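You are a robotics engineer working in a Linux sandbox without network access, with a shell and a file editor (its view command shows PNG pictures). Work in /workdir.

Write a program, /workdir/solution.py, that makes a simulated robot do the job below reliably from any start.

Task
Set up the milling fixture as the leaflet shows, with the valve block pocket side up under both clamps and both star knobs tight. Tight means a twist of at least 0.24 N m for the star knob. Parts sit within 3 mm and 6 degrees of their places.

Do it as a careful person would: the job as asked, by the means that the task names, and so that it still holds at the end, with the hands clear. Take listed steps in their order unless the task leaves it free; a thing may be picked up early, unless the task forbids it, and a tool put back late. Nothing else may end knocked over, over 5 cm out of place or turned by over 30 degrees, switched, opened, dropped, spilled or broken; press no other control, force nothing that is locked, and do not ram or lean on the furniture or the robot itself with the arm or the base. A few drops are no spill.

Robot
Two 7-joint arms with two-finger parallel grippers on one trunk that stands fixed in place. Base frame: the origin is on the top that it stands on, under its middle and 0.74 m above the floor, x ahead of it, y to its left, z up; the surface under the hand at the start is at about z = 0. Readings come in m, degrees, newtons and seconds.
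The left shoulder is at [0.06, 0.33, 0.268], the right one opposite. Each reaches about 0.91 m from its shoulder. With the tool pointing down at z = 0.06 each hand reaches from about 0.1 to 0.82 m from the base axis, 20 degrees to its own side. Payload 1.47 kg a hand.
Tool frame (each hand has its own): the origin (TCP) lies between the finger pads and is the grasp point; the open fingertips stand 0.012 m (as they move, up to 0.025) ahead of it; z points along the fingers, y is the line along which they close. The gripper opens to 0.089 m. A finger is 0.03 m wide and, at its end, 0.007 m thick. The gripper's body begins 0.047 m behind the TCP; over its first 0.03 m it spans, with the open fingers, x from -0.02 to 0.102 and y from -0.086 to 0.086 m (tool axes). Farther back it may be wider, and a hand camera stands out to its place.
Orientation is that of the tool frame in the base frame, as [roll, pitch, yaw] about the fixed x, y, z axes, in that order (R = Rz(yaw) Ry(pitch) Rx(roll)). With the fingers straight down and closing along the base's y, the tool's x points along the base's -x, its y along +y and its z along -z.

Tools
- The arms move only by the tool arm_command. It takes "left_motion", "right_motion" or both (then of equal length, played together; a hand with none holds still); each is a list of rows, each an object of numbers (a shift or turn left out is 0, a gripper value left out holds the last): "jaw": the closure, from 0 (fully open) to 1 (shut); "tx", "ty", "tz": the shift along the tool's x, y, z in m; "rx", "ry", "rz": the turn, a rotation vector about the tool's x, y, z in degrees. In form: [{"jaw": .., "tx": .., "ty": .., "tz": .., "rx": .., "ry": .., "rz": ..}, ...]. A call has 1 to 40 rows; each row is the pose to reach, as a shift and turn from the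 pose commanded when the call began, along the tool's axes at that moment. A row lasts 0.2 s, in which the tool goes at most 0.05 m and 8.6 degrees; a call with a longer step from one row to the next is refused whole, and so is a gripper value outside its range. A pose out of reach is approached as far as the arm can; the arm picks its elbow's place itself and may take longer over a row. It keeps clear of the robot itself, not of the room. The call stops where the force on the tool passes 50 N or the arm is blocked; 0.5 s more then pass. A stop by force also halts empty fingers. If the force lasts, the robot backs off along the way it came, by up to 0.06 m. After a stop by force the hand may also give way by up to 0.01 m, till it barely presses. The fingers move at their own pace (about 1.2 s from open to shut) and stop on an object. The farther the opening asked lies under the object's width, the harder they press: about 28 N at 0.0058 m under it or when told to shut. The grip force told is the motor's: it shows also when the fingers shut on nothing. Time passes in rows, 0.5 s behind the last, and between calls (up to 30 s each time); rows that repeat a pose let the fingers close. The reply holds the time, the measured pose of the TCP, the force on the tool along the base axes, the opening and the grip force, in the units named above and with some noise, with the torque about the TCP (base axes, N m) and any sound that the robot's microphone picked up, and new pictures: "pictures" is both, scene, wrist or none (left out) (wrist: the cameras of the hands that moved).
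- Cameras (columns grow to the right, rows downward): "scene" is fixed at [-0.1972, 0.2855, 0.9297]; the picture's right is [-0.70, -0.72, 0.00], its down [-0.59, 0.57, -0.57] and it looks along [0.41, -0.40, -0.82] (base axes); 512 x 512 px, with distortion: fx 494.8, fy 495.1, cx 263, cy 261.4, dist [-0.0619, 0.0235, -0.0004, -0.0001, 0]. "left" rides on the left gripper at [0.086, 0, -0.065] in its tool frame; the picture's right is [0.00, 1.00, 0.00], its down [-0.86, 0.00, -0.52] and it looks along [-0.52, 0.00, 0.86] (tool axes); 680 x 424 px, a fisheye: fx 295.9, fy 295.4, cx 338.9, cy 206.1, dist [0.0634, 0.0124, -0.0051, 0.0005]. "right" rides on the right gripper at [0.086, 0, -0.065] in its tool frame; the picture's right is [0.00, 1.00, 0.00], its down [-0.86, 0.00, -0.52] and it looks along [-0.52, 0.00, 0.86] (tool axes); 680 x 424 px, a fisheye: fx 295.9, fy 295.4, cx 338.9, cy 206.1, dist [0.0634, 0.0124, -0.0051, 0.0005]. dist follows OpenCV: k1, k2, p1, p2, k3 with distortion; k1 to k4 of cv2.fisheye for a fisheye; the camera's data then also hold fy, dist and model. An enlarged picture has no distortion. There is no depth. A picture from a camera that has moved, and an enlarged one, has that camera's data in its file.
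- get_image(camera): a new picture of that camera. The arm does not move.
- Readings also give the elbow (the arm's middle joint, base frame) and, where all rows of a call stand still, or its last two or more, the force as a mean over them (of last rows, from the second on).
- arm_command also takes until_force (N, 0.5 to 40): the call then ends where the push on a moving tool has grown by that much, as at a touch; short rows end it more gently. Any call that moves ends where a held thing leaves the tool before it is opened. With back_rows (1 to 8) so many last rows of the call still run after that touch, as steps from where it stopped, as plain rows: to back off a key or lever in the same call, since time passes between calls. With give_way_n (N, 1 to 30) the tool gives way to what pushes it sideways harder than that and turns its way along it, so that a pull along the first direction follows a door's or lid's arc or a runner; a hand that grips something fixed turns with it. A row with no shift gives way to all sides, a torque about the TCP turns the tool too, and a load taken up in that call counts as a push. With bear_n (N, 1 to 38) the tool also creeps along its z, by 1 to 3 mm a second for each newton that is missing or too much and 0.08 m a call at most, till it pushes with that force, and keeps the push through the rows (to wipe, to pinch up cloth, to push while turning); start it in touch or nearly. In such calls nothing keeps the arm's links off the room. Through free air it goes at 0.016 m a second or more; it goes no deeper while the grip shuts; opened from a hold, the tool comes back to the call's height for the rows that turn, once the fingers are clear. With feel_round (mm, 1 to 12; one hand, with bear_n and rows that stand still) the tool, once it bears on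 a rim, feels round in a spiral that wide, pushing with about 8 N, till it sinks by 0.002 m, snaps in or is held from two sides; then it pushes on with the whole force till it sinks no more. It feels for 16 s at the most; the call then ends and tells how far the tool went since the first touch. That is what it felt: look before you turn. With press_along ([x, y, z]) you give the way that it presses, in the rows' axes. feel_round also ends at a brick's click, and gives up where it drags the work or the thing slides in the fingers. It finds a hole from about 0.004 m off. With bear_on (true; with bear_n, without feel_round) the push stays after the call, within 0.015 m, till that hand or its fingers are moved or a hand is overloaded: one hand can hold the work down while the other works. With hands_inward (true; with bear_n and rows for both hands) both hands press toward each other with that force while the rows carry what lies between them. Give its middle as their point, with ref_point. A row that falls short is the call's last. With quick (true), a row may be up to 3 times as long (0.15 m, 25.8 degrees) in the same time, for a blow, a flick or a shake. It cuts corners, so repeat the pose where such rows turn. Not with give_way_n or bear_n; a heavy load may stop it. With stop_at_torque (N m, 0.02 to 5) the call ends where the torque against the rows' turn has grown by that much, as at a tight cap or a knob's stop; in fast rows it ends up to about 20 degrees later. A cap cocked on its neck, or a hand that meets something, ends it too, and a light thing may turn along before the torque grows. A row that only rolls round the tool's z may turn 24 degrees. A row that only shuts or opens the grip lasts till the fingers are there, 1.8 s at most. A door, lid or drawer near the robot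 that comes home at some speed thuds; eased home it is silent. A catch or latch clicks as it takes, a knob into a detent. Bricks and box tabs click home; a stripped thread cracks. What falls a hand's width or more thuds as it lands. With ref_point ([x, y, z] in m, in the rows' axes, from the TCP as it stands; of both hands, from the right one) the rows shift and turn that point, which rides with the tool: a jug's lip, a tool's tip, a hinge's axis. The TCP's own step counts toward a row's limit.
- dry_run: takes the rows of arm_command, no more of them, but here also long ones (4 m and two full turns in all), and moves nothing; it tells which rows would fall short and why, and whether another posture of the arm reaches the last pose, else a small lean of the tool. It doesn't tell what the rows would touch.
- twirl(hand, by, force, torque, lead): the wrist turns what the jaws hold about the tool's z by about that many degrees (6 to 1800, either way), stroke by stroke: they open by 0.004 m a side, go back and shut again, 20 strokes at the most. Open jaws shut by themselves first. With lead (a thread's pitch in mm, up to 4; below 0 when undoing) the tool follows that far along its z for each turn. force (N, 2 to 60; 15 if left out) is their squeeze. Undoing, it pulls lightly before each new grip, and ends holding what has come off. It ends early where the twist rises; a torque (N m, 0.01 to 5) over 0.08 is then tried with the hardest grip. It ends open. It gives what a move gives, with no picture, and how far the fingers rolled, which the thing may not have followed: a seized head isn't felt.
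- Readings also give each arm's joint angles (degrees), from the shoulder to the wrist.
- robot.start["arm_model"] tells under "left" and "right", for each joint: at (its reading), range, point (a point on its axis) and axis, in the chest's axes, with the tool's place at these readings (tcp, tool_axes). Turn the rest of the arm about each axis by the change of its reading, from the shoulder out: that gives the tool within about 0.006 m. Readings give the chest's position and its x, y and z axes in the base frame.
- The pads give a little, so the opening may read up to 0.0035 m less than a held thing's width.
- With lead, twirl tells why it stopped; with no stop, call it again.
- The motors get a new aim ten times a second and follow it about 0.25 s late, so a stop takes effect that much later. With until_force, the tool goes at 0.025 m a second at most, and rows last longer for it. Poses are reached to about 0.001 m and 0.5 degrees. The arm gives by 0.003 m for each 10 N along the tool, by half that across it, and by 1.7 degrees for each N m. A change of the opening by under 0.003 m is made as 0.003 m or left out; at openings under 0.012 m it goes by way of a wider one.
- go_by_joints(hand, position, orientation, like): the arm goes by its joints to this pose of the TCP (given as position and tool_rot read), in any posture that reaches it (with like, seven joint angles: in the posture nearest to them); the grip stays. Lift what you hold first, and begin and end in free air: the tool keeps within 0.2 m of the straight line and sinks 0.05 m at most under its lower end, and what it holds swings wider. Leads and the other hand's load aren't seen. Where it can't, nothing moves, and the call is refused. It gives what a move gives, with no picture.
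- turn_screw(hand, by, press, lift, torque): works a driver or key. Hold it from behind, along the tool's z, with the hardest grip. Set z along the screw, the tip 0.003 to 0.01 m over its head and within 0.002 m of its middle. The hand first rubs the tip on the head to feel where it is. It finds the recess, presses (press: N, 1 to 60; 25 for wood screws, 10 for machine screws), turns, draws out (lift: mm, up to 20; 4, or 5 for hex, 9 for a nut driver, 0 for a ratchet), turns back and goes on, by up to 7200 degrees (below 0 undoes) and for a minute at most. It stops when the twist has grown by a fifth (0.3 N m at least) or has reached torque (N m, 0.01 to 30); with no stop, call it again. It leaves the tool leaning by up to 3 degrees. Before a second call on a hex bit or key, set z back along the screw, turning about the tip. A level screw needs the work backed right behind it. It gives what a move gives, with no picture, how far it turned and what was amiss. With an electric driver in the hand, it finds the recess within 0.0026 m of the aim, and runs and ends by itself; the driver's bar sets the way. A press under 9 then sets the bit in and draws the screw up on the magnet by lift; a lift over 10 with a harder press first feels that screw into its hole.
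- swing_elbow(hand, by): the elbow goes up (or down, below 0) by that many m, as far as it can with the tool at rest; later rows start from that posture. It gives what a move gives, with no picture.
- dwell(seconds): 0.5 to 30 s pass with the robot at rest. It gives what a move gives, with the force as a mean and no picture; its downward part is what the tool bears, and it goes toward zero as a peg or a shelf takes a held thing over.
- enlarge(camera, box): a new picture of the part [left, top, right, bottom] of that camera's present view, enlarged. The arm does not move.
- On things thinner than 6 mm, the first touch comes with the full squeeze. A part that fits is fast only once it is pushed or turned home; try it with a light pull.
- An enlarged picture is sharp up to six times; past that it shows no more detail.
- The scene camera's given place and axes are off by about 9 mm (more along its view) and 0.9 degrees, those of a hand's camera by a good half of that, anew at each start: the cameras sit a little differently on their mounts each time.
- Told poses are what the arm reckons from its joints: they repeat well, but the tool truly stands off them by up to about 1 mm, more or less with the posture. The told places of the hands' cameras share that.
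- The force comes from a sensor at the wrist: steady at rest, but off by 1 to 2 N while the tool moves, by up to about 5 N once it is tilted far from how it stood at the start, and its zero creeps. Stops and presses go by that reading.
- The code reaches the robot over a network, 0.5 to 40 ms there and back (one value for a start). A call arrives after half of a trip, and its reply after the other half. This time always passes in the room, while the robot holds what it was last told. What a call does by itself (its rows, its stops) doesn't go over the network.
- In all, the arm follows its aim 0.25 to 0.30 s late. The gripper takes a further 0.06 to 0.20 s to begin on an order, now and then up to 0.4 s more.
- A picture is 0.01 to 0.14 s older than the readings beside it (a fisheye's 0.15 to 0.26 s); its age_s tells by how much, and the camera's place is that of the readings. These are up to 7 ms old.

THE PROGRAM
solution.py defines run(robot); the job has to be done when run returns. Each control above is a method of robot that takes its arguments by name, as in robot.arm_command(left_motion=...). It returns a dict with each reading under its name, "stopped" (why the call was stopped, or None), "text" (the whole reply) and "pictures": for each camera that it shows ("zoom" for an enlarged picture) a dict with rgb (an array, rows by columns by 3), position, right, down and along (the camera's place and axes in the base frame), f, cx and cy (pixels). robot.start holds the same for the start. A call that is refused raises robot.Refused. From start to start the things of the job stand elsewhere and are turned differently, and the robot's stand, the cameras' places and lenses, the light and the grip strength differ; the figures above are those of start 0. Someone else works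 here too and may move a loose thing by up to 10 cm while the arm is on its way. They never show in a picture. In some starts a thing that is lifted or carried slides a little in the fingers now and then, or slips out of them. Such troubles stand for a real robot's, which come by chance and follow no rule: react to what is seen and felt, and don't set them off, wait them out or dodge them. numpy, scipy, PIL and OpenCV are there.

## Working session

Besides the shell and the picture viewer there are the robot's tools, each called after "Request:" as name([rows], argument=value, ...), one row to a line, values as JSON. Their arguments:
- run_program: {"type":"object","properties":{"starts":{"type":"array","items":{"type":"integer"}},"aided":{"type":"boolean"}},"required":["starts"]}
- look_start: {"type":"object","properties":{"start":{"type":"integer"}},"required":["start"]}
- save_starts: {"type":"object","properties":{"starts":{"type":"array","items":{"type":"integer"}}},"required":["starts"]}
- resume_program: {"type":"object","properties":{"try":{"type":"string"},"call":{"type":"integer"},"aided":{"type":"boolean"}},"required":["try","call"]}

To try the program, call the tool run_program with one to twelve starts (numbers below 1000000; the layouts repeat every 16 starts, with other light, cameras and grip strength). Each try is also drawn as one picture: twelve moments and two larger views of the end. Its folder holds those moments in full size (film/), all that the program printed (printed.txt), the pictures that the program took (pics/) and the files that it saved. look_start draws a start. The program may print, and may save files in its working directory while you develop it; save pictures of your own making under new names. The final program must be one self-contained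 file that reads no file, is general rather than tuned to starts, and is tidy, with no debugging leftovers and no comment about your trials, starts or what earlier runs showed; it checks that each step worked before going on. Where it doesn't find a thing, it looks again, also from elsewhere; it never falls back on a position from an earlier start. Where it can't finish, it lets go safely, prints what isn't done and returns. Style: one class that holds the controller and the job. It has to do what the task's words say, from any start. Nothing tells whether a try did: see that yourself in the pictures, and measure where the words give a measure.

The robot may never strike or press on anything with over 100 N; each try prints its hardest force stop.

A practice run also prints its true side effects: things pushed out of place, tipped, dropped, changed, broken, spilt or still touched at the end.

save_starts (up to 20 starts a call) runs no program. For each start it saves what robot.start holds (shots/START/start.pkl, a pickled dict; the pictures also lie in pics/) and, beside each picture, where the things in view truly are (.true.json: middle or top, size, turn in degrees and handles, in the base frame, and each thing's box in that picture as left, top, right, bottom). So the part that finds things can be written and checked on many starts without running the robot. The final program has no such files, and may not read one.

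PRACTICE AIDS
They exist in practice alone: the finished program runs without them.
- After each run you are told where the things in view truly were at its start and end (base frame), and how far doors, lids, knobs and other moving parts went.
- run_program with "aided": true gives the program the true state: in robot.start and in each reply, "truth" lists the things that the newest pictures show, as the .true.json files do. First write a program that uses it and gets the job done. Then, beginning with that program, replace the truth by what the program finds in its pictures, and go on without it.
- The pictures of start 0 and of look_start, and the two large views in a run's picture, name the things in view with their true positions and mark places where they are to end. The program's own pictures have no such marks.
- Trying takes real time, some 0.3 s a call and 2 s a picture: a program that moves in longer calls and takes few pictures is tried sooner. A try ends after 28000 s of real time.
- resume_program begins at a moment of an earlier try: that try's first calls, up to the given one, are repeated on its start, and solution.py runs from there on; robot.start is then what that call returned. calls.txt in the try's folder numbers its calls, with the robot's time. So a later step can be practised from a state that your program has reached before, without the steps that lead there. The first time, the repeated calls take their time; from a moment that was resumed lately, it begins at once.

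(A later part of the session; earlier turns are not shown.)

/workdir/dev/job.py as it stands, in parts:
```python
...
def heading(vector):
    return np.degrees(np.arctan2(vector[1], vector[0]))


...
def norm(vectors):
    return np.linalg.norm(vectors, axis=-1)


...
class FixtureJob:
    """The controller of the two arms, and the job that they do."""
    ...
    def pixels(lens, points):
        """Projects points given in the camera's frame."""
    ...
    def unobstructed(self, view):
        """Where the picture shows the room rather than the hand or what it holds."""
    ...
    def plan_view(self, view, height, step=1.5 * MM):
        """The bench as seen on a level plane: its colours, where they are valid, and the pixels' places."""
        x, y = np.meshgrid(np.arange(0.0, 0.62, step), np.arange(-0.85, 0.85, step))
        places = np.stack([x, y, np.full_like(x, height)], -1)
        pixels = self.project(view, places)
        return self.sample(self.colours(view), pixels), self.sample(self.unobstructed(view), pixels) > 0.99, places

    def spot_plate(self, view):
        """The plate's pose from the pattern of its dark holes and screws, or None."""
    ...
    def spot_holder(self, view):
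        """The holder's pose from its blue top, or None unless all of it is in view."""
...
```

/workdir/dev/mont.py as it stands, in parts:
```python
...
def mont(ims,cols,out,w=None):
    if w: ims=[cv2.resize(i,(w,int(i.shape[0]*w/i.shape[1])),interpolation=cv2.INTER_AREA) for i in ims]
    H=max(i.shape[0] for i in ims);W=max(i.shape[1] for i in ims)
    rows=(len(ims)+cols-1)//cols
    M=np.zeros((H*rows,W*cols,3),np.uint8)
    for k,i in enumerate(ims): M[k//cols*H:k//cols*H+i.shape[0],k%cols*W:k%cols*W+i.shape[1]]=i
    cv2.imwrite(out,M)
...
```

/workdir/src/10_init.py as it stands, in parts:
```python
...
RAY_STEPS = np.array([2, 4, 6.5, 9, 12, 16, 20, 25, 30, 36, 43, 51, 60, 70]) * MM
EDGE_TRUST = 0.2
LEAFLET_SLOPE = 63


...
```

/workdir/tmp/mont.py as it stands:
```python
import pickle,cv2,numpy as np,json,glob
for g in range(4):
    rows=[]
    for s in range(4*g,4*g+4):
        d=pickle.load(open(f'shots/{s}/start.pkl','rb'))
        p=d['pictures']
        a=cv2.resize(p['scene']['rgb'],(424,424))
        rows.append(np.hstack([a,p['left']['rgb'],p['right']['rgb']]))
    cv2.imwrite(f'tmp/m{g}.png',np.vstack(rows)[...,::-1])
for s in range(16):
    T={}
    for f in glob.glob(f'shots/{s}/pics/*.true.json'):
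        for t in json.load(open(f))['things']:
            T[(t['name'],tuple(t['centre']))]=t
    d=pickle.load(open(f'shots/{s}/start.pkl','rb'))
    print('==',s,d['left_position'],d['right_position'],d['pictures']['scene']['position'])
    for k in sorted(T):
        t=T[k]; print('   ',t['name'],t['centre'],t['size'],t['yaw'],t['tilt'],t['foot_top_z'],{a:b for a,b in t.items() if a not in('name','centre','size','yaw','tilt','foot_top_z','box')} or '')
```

```bash
cd /workdir && cat src/35_edges.py src/40_furniture.py dev/e5.py build.sh
```

```text
    # ---------------------------------------------------------------------------------- edge fitting

    @staticmethod
    def colours(view):
        """The picture as log brightness and two log colour ratios."""
        if "colours" not in view.cache:
            red, green, blue = cv2.split(np.log(view.lens["rgb"].astype(np.float32) + 16))
            view.cache["colours"] = cv2.merge([(red + green + blue) / 3, red - blue, 2 * green - red - blue])
        return view.cache["colours"]

    def edge_map(self, view, level):
        """Edge strength, and edge direction as a doubled-angle vector, at a pyramid level."""
        if level not in view.cache:
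            image = self.colours(view) * np.float32([1, 0.7, 0.4])
            for _ in range(level):
                image = cv2.pyrDown(image)
            image = cv2.GaussianBlur(image, (0, 0), 1.1 if level == 0 else 0.7)
            gx, gy = (cv2.Sobel(image, cv2.CV_32F, k, 1 - k, scale=1 / 8) for k in (1, 0))
            xx, xy, yy = (gx * gx).sum(2), (gx * gy).sum(2), (gy * gy).sum(2)
            floor = max(2.5 * np.sqrt(np.percentile((xx + yy)[::3, ::3], 40)), 0.008 * 1.4 ** level)
            view.cache[level] = Record(strength=np.sqrt(xx + yy) / floor,
                                       direction=cv2.merge([xx - yy, 2 * xy]) / (xx + yy + floor ** 2)[..., None],
                                       tensor=cv2.merge([xx, xy, yy]) / floor ** 2)
        return view.cache[level]

    @staticmethod
    def sample(image, pixels):
        """Bilinear values of an image at pixels (n x m x 2); zero outside it."""
        pixels = np.clip(pixels, -9, 9999).astype(np.float32)
        return np.concatenate([cv2.remap(image, pixels[k:k + 30000], None, cv2.INTER_LINEAR)
                               for k in range(0, len(pixels), 30000)])

    def paint(self, view, mask, frame, clouds, value=1):
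        """Fills the outlines of convex point clouds, given in a frame, into a mask of the picture."""
        to_camera = inverse(self.camera(view)) @ frame
        for cloud in clouds:
            points = apply(to_camera, cloud)
            points = points[points[:, 2] > 0.004]
            if len(points) > 2:
                outline = cv2.convexHull(np.clip(self.pixels(view.lens, points), -2e4, 2e4).astype(np.int32))
                cv2.fillConvexPoly(mask, outline, value)
        return mask

    def blank(self, view):
        return np.zeros(view.lens["rgb"].shape[:2], np.uint8)

    def unobstructed(self, view):
        """Where the picture shows the room rather than the hand or what it holds."""
        if "open" not in view.cache:
            mask = self.paint(view, self.blank(view), view.tool, [box_points(b, 10) for b in finger_boxes(view.gap) + [HAND_BOXES[0]]])
            if view.held:
                self.paint(view, mask, view.tool @ view.held.in_hand, view.held.part.shape.corners)
            mask[view.lens["rgb"].max(2) == 0] = 1
            spread = view.lens["f"] * (0.02 if view.hand in self.calibrated else 0.07)
            view.cache["open"] = (cv2.distanceTransform(1 - mask, cv2.DIST_L2, 3) > spread).astype(np.float32)
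        return view.cache["open"]

    def outline(self, view, thing, frame, others=(), limit=400):
        """The edge points of a thing that a view should show, in the thing's frame, with their weights."""
        model = thing.shape
        eye = apply(inverse(frame), self.camera(view)[:3, 3])
        sight = unit(eye - model.points)
        one, other = (model.one * sight).sum(1), (model.other * sight).sum(1)
        rim = (one > 0) != (other > 0)
        chosen = np.flatnonzero(rim | (model.sharp & (one > 0.1) & (other > 0.1)))
        weights = (model.length * np.where(rim, 1, 0.5) * norm(np.cross(model.tangents, sight)))[chosen]
        if len(chosen) > limit:
            marks = np.cumsum(weights)
            chosen = chosen[np.searchsorted(marks, (np.arange(limit) + 0.5) * marks[-1] / limit)]
            weights = np.full(limit, marks[-1] / limit)
        rays = model.points[chosen, None] + sight[chosen, None] * RAY_STEPS[:, None]
        seen = distance(model.solids, rays).min(1) > -0.8 * MM
        for blocker in others:
            if blocker is not thing and norm(blocker.pose[:3, 3] - frame[:3, 3]) < 2 * (blocker.shape.reach + model.reach) + 0.05:
                seen &= distance(blocker.shape.solids, apply(inverse(blocker.pose) @ frame, rays)).min(1) > -0.5 * MM
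        return Record(points=model.points[chosen[seen]], tangents=model.tangents[chosen[seen]], weights=weights[seen])

    def drawn(self, view, outline, frames):
        """Pixels of an outline at several poses, with the edge normals there."""
        frames = inverse(self.camera(view)) @ np.asarray(frames)
        turn = frames[:, :3, :3].transpose(0, 2, 1)
        points = outline.points @ turn + frames[:, None, :3, 3]
        pixels = self.pixels(view.lens, points)
        along = unit(self.pixels(view.lens, points + 0.3 * MM * outline.tangents @ turn) - pixels)
        return pixels, along[..., ::-1] * (1, -1)

    def agreement(self, view, pixels, normals, level):
        """How well the picture's edges lie along model edges, point by point, from -1 to 1."""
        found = self.sample(self.edge_map(view, level).direction, pixels / 2 ** level)
        x, y = normals[..., 0], normals[..., 1]
        return found[..., 0] * (x * x - y * y) + found[..., 1] * 2 * x * y

    def openness(self, view, thing, pixels):
        if view.held and thing is view.held.part:
            return self.sample(np.ones_like(self.unobstructed(view)), pixels)
        return self.sample(self.unobstructed(view), pixels)

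    def scale(self, view, point):
        """Pixels per metre at a point."""
        return view.lens["f"] / norm(self.camera(view)[:3, 3] - point)

    def match(self, view, thing, frame, others=()):
        """The mean edge agreement of a thing at a pose, the share of it in view, and its length in view (mm)."""
        outline = self.outline(view, thing, frame, others)
        if len(outline.points) < 5:
            return Record(score=0.0, share=0.0, length=0.0)
        pixels, normals = self.drawn(view, outline, [frame])
        weights = outline.weights * self.openness(view, thing, pixels)[0]
        level = int(self.scale(view, frame[:3, 3]) > 5000)
        shifts = np.array([-1, 0, 1])[:, None, None] * 2 ** level
        score = self.agreement(view, pixels + shifts * normals, normals, level).max(0)
        return Record(score=score @ weights / (weights.sum() + 1e-9), share=weights.sum() / outline.weights.sum(),
                      length=weights.sum())

    def sweep(self, view, thing, frames, axes, span, others=(), step=None):
        """Slides each pose along two axes (base frame) over a span; gives the best place and score of each."""
        scale = self.scale(view, frames[0][:3, 3])
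        step = step or max(span / 14, 1.2 / scale)
        level = int(np.clip(np.log2(step * scale / 1.1), 0, 4))
        ticks = np.arange(-int(span / step), int(span / step) + 1) * step
        grid = np.stack(np.meshgrid(ticks, ticks), -1).reshape(-1, 2)
        found = []
        for frame in frames:
            outline = self.outline(view, thing, frame, others, 110)
            if len(outline.points) < 5:
                continue
            pixels, normals = self.drawn(view, outline, [frame] + [shifted(frame, axis * MM) for axis in axes])
            spots = pixels[0] + np.tensordot(grid / MM, pixels[1:] - pixels[0], 1)
            weights = outline.weights * self.openness(view, thing, spots)
            scores = (self.agreement(view, spots, normals[0], level) * weights).sum(1)
            scores /= np.maximum(weights.sum(1), 0.7 * outline.weights.sum())
            found.append((scores.max(), shifted(frame, grid[scores.argmax()] @ np.asarray(axes))))
        return sorted(found, key=lambda entry: -entry[0])

    def edge_hits(self, view, thing, frame, others, reach):
        """For the visible edge points of a thing, the nearest clear edge of the picture within `reach` pixels."""
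        outline = self.outline(view, thing, frame, others)
        if len(outline.points) == 0:
            return Record(points=np.zeros((0, 3)), normals=np.zeros((0, 2)), pixels=np.zeros((0, 2)), weights=np.zeros(0))
        pixels, normals = (values[0] for values in self.drawn(view, outline, [frame]))
        level = int(np.clip(np.log2(reach / 3), 0, 3))
        ticks = np.linspace(-reach, reach, 25)
        tensor = self.sample(self.edge_map(view, level).tensor, (pixels[:, None] + ticks[:, None] * normals[:, None]) / 2 ** level)
        x, y = normals[:, :1], normals[:, 1:]
        across = np.sqrt(np.maximum(tensor[..., 0] * x * x + 2 * tensor[..., 1] * x * y + tensor[..., 2] * y * y, 0))
        clean = across ** 2 / (tensor[..., 0] + tensor[..., 2] + 1)
        peak = (across[:, 1:-1] >= across[:, :-2]) & (across[:, 1:-1] > across[:, 2:])
        merit = peak * (clean ** 2 * across ** 0.3 * np.exp(-(ticks / reach) ** 2))[:, 1:-1]
        row, best = np.arange(len(pixels)), merit.argmax(1) + 1
        before, at, after = (across[row, best + k] for k in (-1, 0, 1))
        offset = ticks[best] + (ticks[1] - ticks[0]) * np.clip(0.5 * (before - after) / (before - 2 * at + after - 1e-9), -1, 1)
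        weights = outline.weights / outline.weights.mean() * peak[row, best - 1] * clean[row, best] ** 2
        return Record(points=outline.points, normals=normals, pixels=pixels + offset[:, None] * normals,
                      weights=weights * self.openness(view, thing, pixels[None])[0])

    def settle(self, views, thing, poses, spread, others=(), reach=2 * MM):
        """Fits parameters, held near zero by their spreads, so that a thing's edges meet those of the pictures.

        `poses(values)` gives the thing's pose as each of the views should show it.
        """
        spread = np.array(spread, float)
        values = np.zeros(len(spread))
        for stage in (1, 0.6, 0.35, 0.2, 0.0, 0.0):
            frames = poses(values)
            reaches = [max(stage * reach * self.scale(view, frame[:3, 3]), 2.0) for view, frame in zip(views, frames)]
            hits = [self.edge_hits(view, thing, frame, others, r) for view, frame, r in zip(views, frames, reaches)]
            weights = np.concatenate([hit.weights for hit in hits])

            def misses(trial):
                return np.concatenate([((self.project(view, apply(frame, hit.points)) - hit.pixels) * hit.normals).sum(1) / (0.3 * r)
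                                       for view, frame, hit, r in zip(views, poses(trial), hits, reaches)])

            miss = misses(values)
            slope = np.stack([(misses(values + 0.01 * step) - miss) / 0.01 for step in np.diag(spread)], 1)
            change = np.zeros(len(spread))
            for _ in range(6):
                trust = EDGE_TRUST * weights / (1 + (miss + slope @ change) ** 2) ** 2
                change = -np.linalg.solve(slope.T * trust @ slope + np.eye(len(spread)), slope.T * trust @ miss + values / spread)
            values = values + change * spread
        return values

    def refine(self, views, thing, frame, spread, others=(), reach=2 * MM):
        """The pose that fits best; the spreads are for shifts along and turns about the base axes."""
        spread = np.maximum(np.array(spread, float), 1e-4) * np.r_[[MM] * 3, [np.radians(1)] * 3]
        middle = pose(apply(frame, thing.shape.middle))

        def moved(values):
            return middle @ twist(values) @ inverse(middle) @ frame

        return moved(self.settle(views, thing, lambda values: [moved(values)] * len(views), spread, others, reach))

    # ---------------------------------------------------------------------- plate, holder and leaflet

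    def plan_view(self, view, height, step=1.5 * MM):
        """The bench as seen on a level plane: its colours, where they are valid, and the pixels' places."""
        x, y = np.meshgrid(np.arange(0.0, 0.62, step), np.arange(-0.85, 0.85, step))
        places = np.stack([x, y, np.full_like(x, height)], -1)
        pixels = self.project(view, places)
        return self.sample(self.colours(view), pixels), self.sample(self.unobstructed(view), pixels) > 0.99, places

    def spot_plate(self, view):
        """The plate's pose from the pattern of its dark holes and screws, or None."""
        colours, valid, places = self.plan_view(view, PLATE_TOP * MM)
        light = cv2.GaussianBlur(colours[..., 0], (0, 0), 1.5)
        dark = cv2.morphologyEx(light, cv2.MORPH_BLACKHAT, np.ones((13, 13), np.uint8))
        dark *= cv2.erode(valid.astype(np.uint8), np.ones((11, 11), np.uint8))
        peaks = (dark == cv2.dilate(dark, np.ones((11, 11), np.uint8))) & (dark > 0.3) & (places[..., 0] < 0.45)
        spots = (places[peaks][:, :2] @ (1, 1j))[np.argsort(-dark[peaks])[:120]]
        pattern = np.array([hole[:2] for hole in PLATE_HOLES] + list(PLATE_SCREWS)) @ (MM, 1j * MM)
        best = (8.0, None)
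        for a, b in zip(*np.nonzero(np.triu(np.abs(pattern[:, None] - pattern)) > 0.11)):
            ratio = (spots - spots[:, None]) / (pattern[b] - pattern[a])
            first, second = np.nonzero(np.abs(np.abs(ratio) - 1) < 0.04)
            if len(first):
                laid = spots[first, None] + ratio[first, second, None] * (pattern - pattern[a])
                scores = (1 - (np.abs(laid[..., None] - spots).min(2) / 0.006) ** 2).clip(0).sum(1)
                if scores.max() > best[0]:
                    k = scores.argmax()
                    origin = spots[first[k]] - ratio[first[k], second[k]] * pattern[a]
                    best = (scores[k], pose((origin.real, origin.imag, 0), np.degrees(np.angle(ratio[first[k], second[k]]))))
        return best[1]

    def spot_holder(self, view):
        """The holder's pose from its blue top, or None unless all of it is in view."""
        colours, valid, places = self.plan_view(view, HOLDER_TOP * MM)
        blue = (colours[..., 1] < np.median(colours[valid][:, 1]) - 0.65) & valid
        count, labels, stats, _ = cv2.connectedComponentsWithStats(blue.astype(np.uint8))
        if count < 2:
            return None
        top = places[labels == 1 + stats[1:, cv2.CC_STAT_AREA].argmax()]
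        (x, y), sides, yaw = cv2.minAreaRect(top[:, :2].astype(np.float32) * 1000)
        if norm(np.sort(sides) - (170, 210)) > 22:
            return None
        holder = self.thing("holder", None)
        starts = [pose((x * MM, y * MM, 0), yaw + 90 * (sides[1] > sides[0]) + half) for half in (0, 180)]
        frames = [self.refine([view], holder, self.sweep(view, holder, [start], np.eye(3)[:2], 0.014)[0][1],
                              (8, 8, 4, 0, 0, 3), reach=5 * MM) for start in starts]
        return max(frames, key=lambda frame: self.match(view, holder, frame).score)

    def spot_leaflet(self, views):
        """The pose of the leaflet's sheet, which leans back behind the plate, and how well it matches."""
        leaflet = self.thing("leaflet", None)
        behind = self.plate.pose[:3, 3] * (1, 1, 0)
        frames = np.array([pose(behind + (x, y, 0), yaw, -LEAFLET_SLOPE) for x in np.arange(0.10, 0.33, 0.008)
                           for y in np.arange(-0.24, 0.24, 0.008) for yaw in np.arange(-16, 17, 2.0)])
        scores = np.zeros(len(frames))
        for view in views:
            outline = self.outline(view, leaflet, frames[len(frames) // 2], limit=60)
            pixels, normals = self.drawn(view, outline, frames)
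            scores += (self.agreement(view, pixels, normals, 1) * self.openness(view, leaflet, pixels)).mean(1)
        found = []
        for k in np.argsort(-scores)[:6]:
            frame = self.refine(views, leaflet, frames[k], (10, 10, 3, 0, 1, 3), reach=0.008)
            matches = [self.match(view, leaflet, frame) for view in views]
            found.append((sum(m.score * m.share for m in matches) / max(sum(m.share for m in matches), 0.8), frame))
        return max(found, key=lambda entry: entry[0])

    def calibrate(self, hand, views):
        """Finds how a hand's camera truly sits, and with it the plate, from views of the plate."""
        plate = self.plate
        seen = []
        for view in views:
            frame = self.sweep(view, plate, [plate.pose], np.eye(3)[:2], 0.022)[0][1]
            frame = self.refine([view], plate, frame, (6, 6, 8, 1, 1, 2), reach=6 * MM)
            if self.match(view, plate, frame).score > 0.45:
                seen.append((view, inverse(self.camera(view)) @ frame))
        if len(seen) < 3:
            return False
        marks = np.array([(x, y, PLATE_TOP) for x, y in PLATE_SCREWS]) * MM
        spread = np.array([6 * MM, 6 * MM, 8 * MM, 0.012, 0.012, 0.012, 0.02, 0.02, 0.5 * MM, 0.002, 0.002, 0.05])
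        flat = pose(plate.pose[:3, 3] * (1, 1, 0), heading(plate.pose[:3, 0]))

        def misses(values):
            truth = apply(flat @ twist(values[6:]), marks)
            return np.concatenate([(apply(view.told @ twist(values[:6]) @ frame, marks) - truth).ravel() / (0.6 * MM)
                                   for view, frame in seen] + [values / spread])

        fit = least_squares(misses, np.zeros(12), x_scale=spread, loss="soft_l1")
        self.mount_errors[hand] = twist(fit.x[:6])
        plate.pose = flat @ twist(fit.x[6:])
        self.calibrated.add(hand)
        return True


import pickle,time
def run(robot):
    J=FixtureJob(robot); V=[]
    def rep(h,goal,ok):
        q=np.array(J.state[h+'_joint angles']); c=J.postures(h,[goal])
        open('moves.txt','a').write(f"{h} {ok} t={J.state['clock']} {goal[:3,3].round(3)} {np.round(yaw_and_lean(goal))} q {q.round()} ik {c[0][0].round()} {c[1].round(1)} {J.state['stopped']}\n")
        if not ok: print('FAIL',h,goal[:3,3].round(3),np.round(yaw_and_lean(goal)),q,J.state['stopped'])
    def look(vps,pts,tag):
        for vp in vps[:3]:
            ok=J.travel(vp.hand,vp.tool); rep(vp.hand,vp.tool,ok)
            if ok:
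                V.append(J.photograph(vp.hand,pts)); V[-1].tag=tag; return vp
        print('no view',tag)
    for h in HANDS:
        if J.tool(h)[2,3]<0.33: J.move(h,shifted(J.tool(h),UP*(0.33-J.tool(h)[2,3])))
    mid=(J.tool('left')[1,3]+J.tool('right')[1,3])/2+0.1
    for h in HANDS:
        s=np.sign(J.bases[h][1]); y=np.clip(mid+0.1*s,-0.3,0.3)
        goal=tool_pose((0.33,y,0.42),-180*s+s*0,20)
        vps=J.viewpoints(np.array([0.33,y,0]),0.55,0,[h],0.33)
        look(vps,None,'over')
        f=J.spot_plate(V[-1]); print('plate',None if f is None else (f[:3,3].round(3),heading(f[:3,0]).round(1)))
        if f is not None and J.plate is None: J.plate=J.thing('plate',f)
        if J.plate is None: continue
        P=J.plate.pose[:3,3]+UP*0.03; used=[]
        for span,slant in ((0.40,0),(0.40,25),(0.33,15),(0.33,25)):
            vps=J.viewpoints(P,span,slant,[h],0.24)
            vps=[v for v in vps if v.tool[2,3]>0.31 or v.tool[0,3]<0.33]
            vps.sort(key=lambda v:v.cost+sum(2*np.exp(-(wrap(yaw_and_lean(v.tool)[0]-u)/60)**2) for u in used))
            vp=look(vps,apply(J.plate.pose,J.plate.shape.hull),'cal')
            if vp: used.append(yaw_and_lean(vp.tool)[0])
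        y0=J.plate.pose[1,3]
        T=[(x,y0+y) for k,y in enumerate(np.arange(-0.44,0.45,0.22)[::-1]) for x in ((0.19,0.43) if k%2 else (0.43,0.19))]
        for x,y in T:
            if y*s<0: continue
            X=np.array([x,y,0])
            look(J.viewpoints(X,0.44,0,[h],lowest=0.31),X+ring(0.175,0),'tile'); V[-1].target=X
    for v in V: v.cache={}
    pickle.dump((V,{k:v for k,v in robot.start.items()}),open('survey.pkl','wb'))
#!/bin/bash
# usage: build.sh [dev files...]  -> solution.py
cd /workdir
if [ $# -eq 0 ]; then cat src/[0-9]*.py > solution.py; else cat src/[0-8]*.py "$@" > solution.py; fi
cat src/[0-8]*.py > dev/job.py
python3 -m py_compile solution.py
```

```bash
cd /workdir && cat dev/mont.py && cat > dev/t1.py <<'EOF'
import sys,pickle; sys.path.insert(0,'dev')
from job import *
from mont import mont
V,start=pickle.load(open('runs/008_start0/survey.pkl','rb'))
J=FixtureJob(Record(start=start))
print(len(V),[ (v.hand, v.lens['rgb'].shape, v.lens.get('model')) for v in V])
v=[v for v in V if v.lens.get('model')=='fisheye'][0]
print(vars(v).keys(), {k:x for k,x in v.lens.items() if k!='rgb'})
v.held=None; v.cache={}
c,valid,pl=J.plan_view(v,0.03)
print(valid.mean())
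ims=[v.lens['rgb'],np.dstack([J.unobstructed(v)*255]*3).astype(np.uint8),np.dstack([((c[...,0]-3)*90).clip(0,255)]*3).astype(np.uint8).transpose(1,0,2)]
mont(ims,1,'tmp/a.png',900)
EOF
python3 dev/t1.py
```

```text
import cv2,glob,numpy as np,sys
def mont(ims,cols,out,w=None):
    if w: ims=[cv2.resize(i,(w,int(i.shape[0]*w/i.shape[1])),interpolation=cv2.INTER_AREA) for i in ims]
    H=max(i.shape[0] for i in ims);W=max(i.shape[1] for i in ims)
    rows=(len(ims)+cols-1)//cols
    M=np.zeros((H*rows,W*cols,3),np.uint8)
    for k,i in enumerate(ims): M[k//cols*H:k//cols*H+i.shape[0],k%cols*W:k%cols*W+i.shape[1]]=i
    cv2.imwrite(out,M)
if __name__=='__main__':
    cols=int(sys.argv[1]); w=int(sys.argv[2]); f=sys.argv[3:]
    rot=False
    if f[0]=='rot': rot=True; f=f[1:]
    ims=[]
    for x in f:
        i=cv2.imread(x)
        if rot: i=cv2.rotate(i,cv2.ROTATE_180)
        cv2.putText(i,x.split('/')[-1][:-4],(4,18),0,0.6,(0,255,255),1); ims.append(i)
    mont(ims,cols,'/workdir/tmp/a.png',w)
17 [('right', (680, 680, 3), None), ('right', (680, 680, 3), None), ('right', (680, 680, 3), None), ('right', (680, 680, 3), None), ('right', (680, 680, 3), None), ('right', (424, 680, 3), 'fisheye'), ('right', (680, 680, 3), None), ('right', (680, 680, 3), None), ('right', (680, 680, 3), None), ('right', (424, 680, 3), 'fisheye'), ('right', (680, 680, 3), None), ('right', (424, 680, 3), 'fisheye'), ('right', (680, 680, 3), None), ('right', (680, 680, 3), None), ('right', (680, 680, 3), None), ('left', (680, 680, 3), None), ('left', (680, 680, 3), None)]
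dict_keys(['hand', 'lens', 'told', 'tool', 'gap', 'joints', 'cache', 'target']) {'position': array([ 0.4287, -0.2614,  0.4391]), 'right': array([-1.    ,  0.0053, -0.0012]), 'down': array([0.0051, 0.9815, 0.1918]), 'along': array([ 0.0021,  0.1918, -0.9814]), 'f': 295.9, 'cx': 338.9, 'cy': 206.1, 'fy': 295.4, 'dist': array([ 0.0634,  0.0124, -0.0051,  0.0005]), 'model': 'fisheye', 'age_s': 0.25}
0.2706421627516636
```

View /workdir/tmp/a.png

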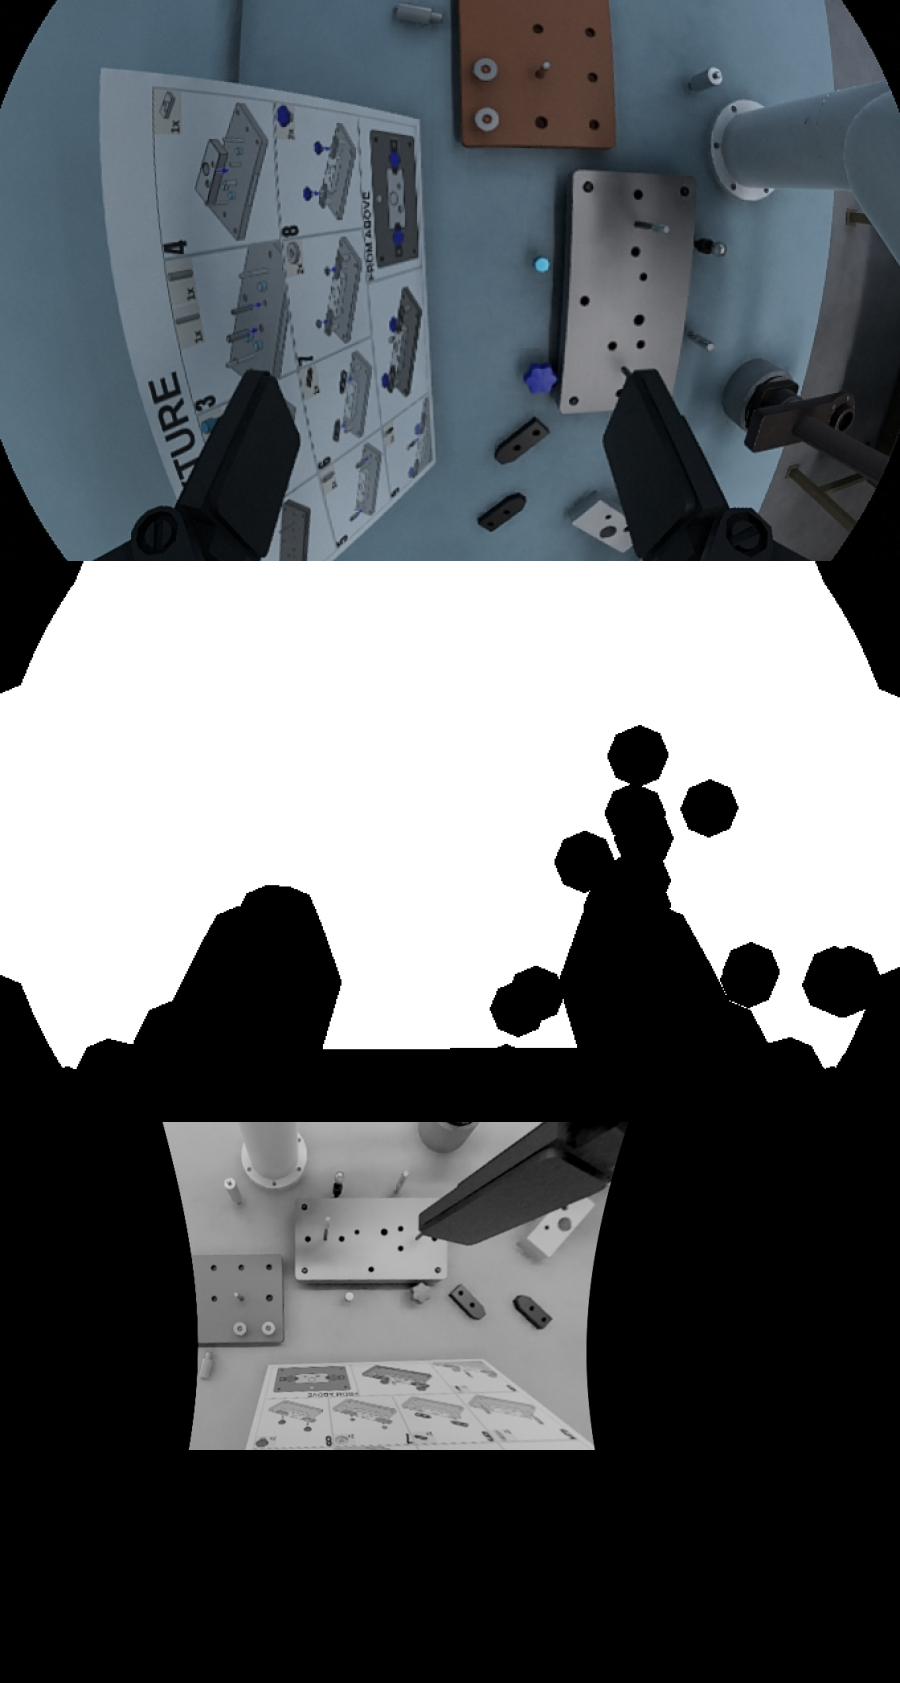

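```bash
cd /workdir && python3 - <<'EOF'
s=open('src/35_edges.py').read()
s=s.replace('''            mask[view.lens["rgb"].max(2) == 0] = 1
''','''            rows, columns = np.indices(mask.shape)
            rim = norm(self.pixels(view.lens, np.array([np.tan(LENS_FIELD), 0, 1])) - (view.lens["cx"], view.lens["cy"]))
            mask[np.hypot(columns - view.lens["cx"], rows - view.lens["cy"]) > rim] = 1
''')
open('src/35_edges.py','w').write(s)
s=open('src/10_init.py').read()
s=s.replace("EDGE_TRUST = 0.2\n","EDGE_TRUST = 0.2\nLENS_FIELD = np.radians(61)\n")
open('src/10_init.py','w').write(s)
s=open('dev/mont.py').read()
s+='''
def show(ims,cols=1,w=None,out='/workdir/tmp/a.png'):
    mont([np.ascontiguousarray(i[...,::-1]) if i.ndim==3 else np.dstack([i]*3).astype(np.uint8) for i in ims],cols,out,w)
'''
open('dev/mont.py','w').write(s)
EOF
./build.sh dev/e5.py; cat > dev/t1.py <<'EOF'
import sys,pickle,time; sys.path.insert(0,'dev')
from job import *
from mont import show
for n in (0,3,7):
  V,start=pickle.load(open(f'runs/008_start{n}/survey.pkl','rb'))
  J=FixtureJob(Record(start=start))
  for v in V: v.held=None; v.cache={}
  for v in [v for v in V if v.lens.get('model')=='fisheye']:
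    t=time.time(); f=J.spot_plate(v); t1=time.time(); h=J.spot_holder(v)
    print(n,v.hand,None if f is None else (f[:3,3].round(3),heading(f[:3,0]).round(1)),None if h is None else (h[:3,3].round(3),heading(h[:3,0]).round(1)),round(t1-t,2),round(time.time()-t1,2))
EOF
python3 dev/t1.py; grep -n -i -E "plate|holder|tray|leaf" tmp/all.txt | head -12
```

```text
0 right None None 0.16 0.08
0 right (array([ 0.227, -0.159,  0.   ]), np.float64(90.0)) None 0.11 0.07
0 right None None 0.08 0.08
3 right None None 0.09 0.06
3 right None (array([0.31 , 0.022, 0.005]), np.float64(-86.8)) 0.08 0.14
3 right (array([0.216, 0.3  , 0.   ]), np.float64(90.2)) None 0.12 0.08
7 right (array([ 0.276, -0.251,  0.   ]), np.float64(91.3)) None 0.08 0.06
7 right (array([ 0.28 , -0.254,  0.   ]), np.float64(91.1)) None 0.09 0.08
7 right None None 0.09 0.08
2:    fixture parts holder [0.336, -0.417, 0.017] [0.206, 0.166, 0.033] -89.0 0 [0.0, 0.033] 
21:    leaflet [0.558, -0.064, 0.133] [0.42, 0.193, 0.265] -88.0 0 [0.0, 0.265] 
38:    leaflet [0.589, 0.036, 0.133] [0.42, 0.193, 0.265] -92.0 0 [0.0, 0.265] 
55:    leaflet [0.537, 0.307, 0.133] [0.42, 0.193, 0.265] -84.0 0 [0.0, 0.265] 
70:    fixture parts holder [0.17, -0.558, 0.017] [0.206, 0.166, 0.033] -97.0 0 [0.0, 0.033] 
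89:    leaflet [0.609, 0.116, 0.133] [0.42, 0.193, 0.265] -92.0 0 [0.0, 0.265] 
106:    leaflet [0.574, 0.047, 0.133] [0.42, 0.193, 0.265] -87.0 0 [0.0, 0.265] 
123:    leaflet [0.595, -0.301, 0.133] [0.42, 0.193, 0.265] -89.0 0 [0.0, 0.265] 
140:    leaflet [0.598, 0.008, 0.133] [0.42, 0.193, 0.265] -86.0 0 [0.0, 0.265] 
157:    leaflet [0.586, 0.044, 0.133] [0.42, 0.193, 0.265] -98.0 0 [0.0, 0.265] 
174:    leaflet [0.597, 0.182, 0.133] [0.42, 0.193, 0.265] -91.0 0 [0.0, 0.265] 
191:    leaflet [0.541, -0.06, 0.133] [0.42, 0.193, 0.265] -91.0 0 [0.0, 0.265] 
```

Request:
run_program(starts=[0,3])

```text
start 0: the program ran to its end; ended at 71 s after 45 calls; force stops 0; side effects: none; picture: runs/010_start0/film.png
truly, at the start (base frame, m): rest button middle [0.334, -0.189, 0.013], turned 49.0 degrees; rest button middle [0.107, -0.552, 0.013], turned 30.0 degrees; rest button middle [0.407, -0.529, 0.013], turned -77.0 degrees; thick locating pin middle [0.124, -0.093, 0.023], turned -91.0 degrees; thin locating pin middle [0.336, -0.391, 0.029], turned -89.0 degrees; tooling ball middle [0.131, -0.21, 0.027], turned 47.0 degrees; valve block middle [0.196, 0.205, 0.012], turned -41.0 degrees; heel post middle [0.464, -0.465, 0.01], turned -105.0 degrees; strap clamp middle [0.344, 0.045, 0.006], turned -136.0 degrees; thick washer middle [0.394, -0.338, 0.032], turned -89.0 degrees; heel post middle [0.143, -0.401, 0.028], turned -108.0 degrees; strap clamp middle [0.36, 0.168, 0.006], turned 47.0 degrees; thick washer middle [0.394, -0.39, 0.032], turned -89.0 degrees; star knob middle [0.328, -0.055, 0.014], turned 31.0 degrees; star knob middle [0.161, 0.059, 0.014], turned -13.0 degrees; fixture parts holder middle [0.336, -0.417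, 0.017], turned -89.0 degrees
truly, at the end (base frame, m): rest button middle [0.334, -0.189, 0.013], turned 49.0 degrees; rest button middle [0.107, -0.552, 0.013], turned 30.0 degrees; rest button middle [0.407, -0.529, 0.013], turned -77.0 degrees; thick locating pin middle [0.124, -0.093, 0.023], turned -91.0 degrees; thin locating pin middle [0.336, -0.391, 0.029], turned -89.0 degrees; tooling ball middle [0.131, -0.21, 0.027], turned 47.0 degrees; valve block middle [0.196, 0.205, 0.012], turned -41.0 degrees; heel post middle [0.464, -0.465, 0.01], turned -105.0 degrees; strap clamp middle [0.344, 0.045, 0.006], turned -136.0 degrees; thick washer middle [0.394, -0.338, 0.032], turned -89.0 degrees; heel post middle [0.143, -0.401, 0.028], turned -108.0 degrees; strap clamp middle [0.36, 0.168, 0.006], turned 47.0 degrees; thick washer middle [0.394, -0.39, 0.032], turned -89.0 degrees; star knob middle [0.328, -0.055, 0.014], turned 31.0 degrees; star knob middle [0.161, 0.059, 0.014], turned -13.0 degrees; fixture parts holder middle [0.336, -0.417, 0.017], turned -89.0 degrees
plate (array([ 0.226, -0.151,  0.   ]), np.float64(89.9))
plate (array([ 0.228, -0.146,  0.   ]), np.float64(90.3))

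start 3: the program ran to its end; ended at 77 s after 45 calls; force stops 0; side effects: none; picture: runs/010_start3/film.png
truly, at the start (base frame, m): rest button middle [0.265, 0.149, 0.013], turned -143.0 degrees; rest button middle [0.094, -0.007, 0.013], turned 123.0 degrees; rest button middle [0.336, 0.27, 0.013], turned 160.0 degrees; thick locating pin middle [0.415, -0.055, 0.023], turned -165.0 degrees; thin locating pin middle [0.313, 0.042, 0.029], turned -87.0 degrees; tooling ball middle [0.167, 0.141, 0.027], turned -178.0 degrees; valve block middle [0.05, 0.513, 0.012], turned -82.0 degrees; heel post middle [0.219, 0.063, 0.028], turned -87.0 degrees; strap clamp middle [0.162, 0.718, 0.006], turned -68.0 degrees; thick washer middle [0.368, 0.097, 0.032], turned -87.0 degrees; heel post middle [0.217, -0.113, 0.028], turned 174.0 degrees; strap clamp middle [0.344, 0.494, 0.006], turned -21.0 degrees; thick washer middle [0.371, 0.045, 0.032], turned -87.0 degrees; star knob middle [0.334, 0.4, 0.014], turned 130.0 degrees; star knob middle [0.376, 0.624, 0.014], turned 62.0 degrees; leaflet middle [0.537, 0.307, 0.133], turned -84.0 degrees
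truly, at the end (base frame, m): rest button middle [0.265, 0.149, 0.013], turned -143.0 degrees; rest button middle [0.094, -0.007, 0.013], turned 123.0 degrees; rest button middle [0.336, 0.27, 0.013], turned 160.0 degrees; thick locating pin middle [0.415, -0.055, 0.023], turned -165.0 degrees; thin locating pin middle [0.313, 0.042, 0.029], turned -87.0 degrees; tooling ball middle [0.167, 0.141, 0.027], turned -178.0 degrees; valve block middle [0.05, 0.513, 0.012], turned -82.0 degrees; heel post middle [0.219, 0.063, 0.028], turned -87.0 degrees; strap clamp middle [0.162, 0.718, 0.006], turned -68.0 degrees; thick washer middle [0.368, 0.097, 0.032], turned -87.0 degrees; heel post middle [0.217, -0.113, 0.028], turned 174.0 degrees; strap clamp middle [0.344, 0.494, 0.006], turned -21.0 degrees; thick washer middle [0.371, 0.045, 0.032], turned -87.0 degrees; star knob middle [0.334, 0.4, 0.014], turned 130.0 degrees; star knob middle [0.376, 0.624, 0.014], turned 62.0 degrees; fixture parts holder middle [0.314, 0.016, 0.017], turned -87.0 degrees
plate (array([0.237, 0.291, 0.   ]), np.float64(90.3))
plate (array([0.221, 0.298, 0.   ]), np.float64(90.4))
```

```bash
cd /workdir && cat runs/010_start0/moves.txt runs/010_start3/moves.txt; cat > dev/t2.py <<'EOF'
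import sys,pickle,time; sys.path.insert(0,'dev')
from job import *
from mont import show
V,start=pickle.load(open(sys.argv[1]+'/survey.pkl','rb'))
show([v.lens['rgb'] for v in V],5,380)
EOF
python3 dev/t2.py runs/010_start0
```

```text
left True t=5.3 [ 0.336 -0.039  0.457] [-165.   20.] q [  44.   11.   -1.   65.   18.  113. -116.] ik [  43.   11.    0.   65.   18.  113. -116.] [0.2] None
left True t=7.3 [ 0.246 -0.145  0.338] [-165.   20.] q [  53.   10.    7.   89.   19.   87. -107.] ik [  60.   10.    0.   89.   19.   88. -107.] [0.2] None
left True t=11.0 [ 0.286 -0.212  0.326] [-45.   0.] q [72. 24. -7. 69.  2. 87. 21.] ik [67. 24.  0. 70.  0. 87. 22.] [0.] None
left True t=13.9 [ 0.237 -0.141  0.269] [45. 10.] q [ 85.   9. -13.  99.  -7.  76. 119.] ik [ 73.   9.   0.  99.  -9.  77. 121.] [0.2] None
left True t=22.0 [ 0.178 -0.122  0.263] [150.   0.] q [ 111.   -2.  -35.  113.   -1.   69. -134.] ik [  75.   -2.    0.  113.    0.   69. -135.] [0.4] None
left True t=27.8 [0.435 0.273 0.347] [105.  20.] q [ 18. -11.   1. 109. -16.  93. 125.] ik [ 19. -11.   0. 109. -16.  93. 125.] [0.2] None
left True t=29.6 [0.191 0.273 0.347] [90. 20.] q [ 44. -56.   3. 138. -13. 111. 132.] ik [ 49. -55.   0. 138. -14. 112. 136.] [0.4] None
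left True t=34.0 [0.181 0.083 0.347] [-60.  20.] q [101. -63. -19. 145. -27.  79.  31.] ik [ 65. -58.   0. 147.  -2.  71.   6.] [0.] None
left True t=36.2 [0.418 0.08  0.347] [-45.  20.] q [ 32. -24.   1. 127.   5.  57. -14.] ik [ 33. -24.   0. 127.   5.  57. -14.] [0.] None
right True t=44.8 [ 0.336 -0.246  0.458] [135.  20.] q [   4.  -21.   -1.  100.   16.  114. -127.] ik [   3.  -21.    0.  100.   16.  115. -127.] [0.2] None
right True t=46.4 [ 0.242 -0.165  0.339] [135.  20.] q [   8.  -43.    9.  135.   24.   98. -119.] ik [  23.  -42.    0.  135.   19.   95. -112.] [0.2] None
right True t=50.1 [ 0.309 -0.13   0.327] [15.  0.] q [ 37. -31.   1. 129.   1.  82.  23.] ik [ 39. -31.   0. 129.   0.  82.  24.] [0.] None
right True t=53.0 [ 0.229 -0.165  0.27 ] [-75.  10.] q [ 17. -50.  25. 146.  10.  85. 108.] ik [ 52. -44.   0. 146.  -8.  85. 129.] [0.2] None
right True t=58.3 [ 0.171 -0.15   0.264] [180.   0.] q [  58.  -56.    0.  153.    0.   83. -122.] ik [  58.  -56.    0.  153.    0.   83. -122.] [0.2] None
right True t=60.2 [ 0.443 -0.163  0.349] [135.  20.] q [  13.   -4.    0.  102.   17.   93. -122.] ik [  14.   -4.    0.  102.   17.   93. -122.] [0.2] None
right True t=62.3 [ 0.203 -0.163  0.349] [135.  20.] q [  18.  -49.    5.  137.   22.  100. -111.] ik [  27.  -49.    0.  137.   19.   98. -106.] [0.2] None
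right True t=64.4 [ 0.191 -0.388  0.349] [90. 20.] q [ -45.  -55.   -2.  138.   13.  111. -133.] ik [ -49.  -55.    0.  138.   14.  112. -136.] [0.4] None
right True t=66.8 [ 0.431 -0.388  0.349] [90. 20.] q [ -20.  -16.   -1.  114.   18.   89. -112.] ik [ -21.  -16.    0.  114.   19.   89. -113.] [0.2] None
right True t=68.4 [ 0.426 -0.608  0.349] [75. 20.] q [ -39.    4.   -8.   92.   18.   94. -122.] ik [ -46.    4.    0.   92.   17.   94. -122.] [0.2] None
right True t=70.6 [ 0.178 -0.604  0.349] [45. 20.] q [ -76.  -27.   -4.  122.   15.   95. -124.] ik [ -80.  -27.    0.  123.   16.   96. -125.] [0.2] None
left True t=10.2 [0.334 0.307 0.457] [-120.   20.] q [  -7.  -24.   -2.  102.   16.  114. -124.] ik [ -11.  -24.    0.  102.   17.  114. -125.] [0.2] None
left True t=12.0 [0.242 0.313 0.337] [-105.   20.] q [ -15.  -52.   -2.  140.   16.  103. -119.] ik [ -19.  -52.    0.  139.   17.  104. -122.] [0.2] None
left True t=15.8 [0.318 0.313 0.326] [15.  0.] q [-54. -58.  33. 135.  28.  97. -17.] ik [  4. -43.   0. 137.  -0.  86.  19.] [0.] None
left True t=19.4 [0.234 0.304 0.269] [105.  10.] q [ 19. -59.   0. 153.  -8.  92. 124.] ik [ 20. -59.   0. 153.  -8.  92. 125.] [0.2] None
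left True t=23.9 [0.275 0.253 0.263] [-45.   0.] q [ 69. -64. -31. 149. -28.  91.   8.] ik [ 20. -52.   0. 151.  -0.  80. -25.] [0.] None
left True t=27.4 [0.417 0.744 0.347] [-45.  20.] q [ -56.   17.   -2.   77.   20.   90. -104.] ik [ -58.   17.    0.   77.   19.   90. -104.] [0.2] None
left True t=29.6 [0.174 0.74  0.347] [-30.  20.] q [ -81.   -4.   -4.  103.   18.   90. -116.] ik [ -85.   -5.    0.  103.   18.   90. -116.] [0.2] None
left True t=32.0 [0.174 0.52  0.347] [-30.  20.] q [ -82.  -47.    0.  136.   19.   98. -110.] ik [ -81.  -48.    0.  137.   19.   98. -109.] [0.2] None
left True t=34.9 [0.412 0.506 0.347] [15. 20.] q [-29. -32.   0. 133.   5.  60. -16.] ik [-29. -32.   0. 133.   6.  60. -16.] [0.] None
left True t=36.4 [0.411 0.291 0.347] [ 0. 20.] q [  8. -41.   0. 139.  -3.  62.   9.] ik [  8. -41.   0. 139.  -3.  62.   9.] [0.] None
left True t=40.5 [0.191 0.273 0.347] [90. 20.] q [ 44. -56.   2. 138. -13. 111. 132.] ik [ 49. -55.   0. 138. -14. 112. 136.] [0.4] None
left True t=45.7 [0.18  0.087 0.347] [-60.  20.] q [101. -64. -18. 145. -27.  80.  31.] ik [ 65. -59.   0. 147.  -2.  72.   5.] [0.] None
left True t=48.1 [0.417 0.084 0.347] [-45.  20.] q [ 32. -24.   0. 127.   5.  57. -15.] ik [ 33. -24.   0. 127.   5.  57. -14.] [0.] None
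right True t=55.6 [0.282 0.215 0.447] [60. 31.] q [62.  0.  8. 93. -6. 57. 11.] ik [69. -0.  0. 93. -6. 56. 11.] [0.] None
right True t=57.4 [0.237 0.21  0.328] [90. 31.] q [ 62.  -4.   7. 116.  18.  39. -32.] ik [ 69.  -3.   0. 115.  17.  40. -31.] [0.1] None
right True t=61.5 [0.296 0.232 0.327] [-45.   0.] q [ 74.  31. -11.  59.   6.  91. 110.] ik [ 67.  30.   0.  60.   0.  90. 112.] [0.2] None
right True t=67.5 [0.302 0.254 0.258] [150.  31.] q [ 39.  35.  26.  72.  17.  76. -93.] ik [  57.   33.    0.   72.   32.   79. -100.] [0.2] None
right True t=72.4 [0.291 0.291 0.264] [0. 0.] q [71. 45. -3. 46.  2. 89. 69.] ik [70. 45.  0. 47.  0. 89. 70.] [0.2] None
right True t=75.0 [ 0.411 -0.154  0.348] [15. 20.] q [ 29. -32.   0. 133.  -5.  60.  16.] ik [ 29. -32.   0. 133.  -6.  60.  16.] [0.] None
right True t=77.2 [ 0.171 -0.149  0.348] [ 0. 20.] q [ 78. -59.   2. 143. -18.  92.  77.] ik [ 82. -59.   0. 143. -20.  93.  81.] [0.2] None
```

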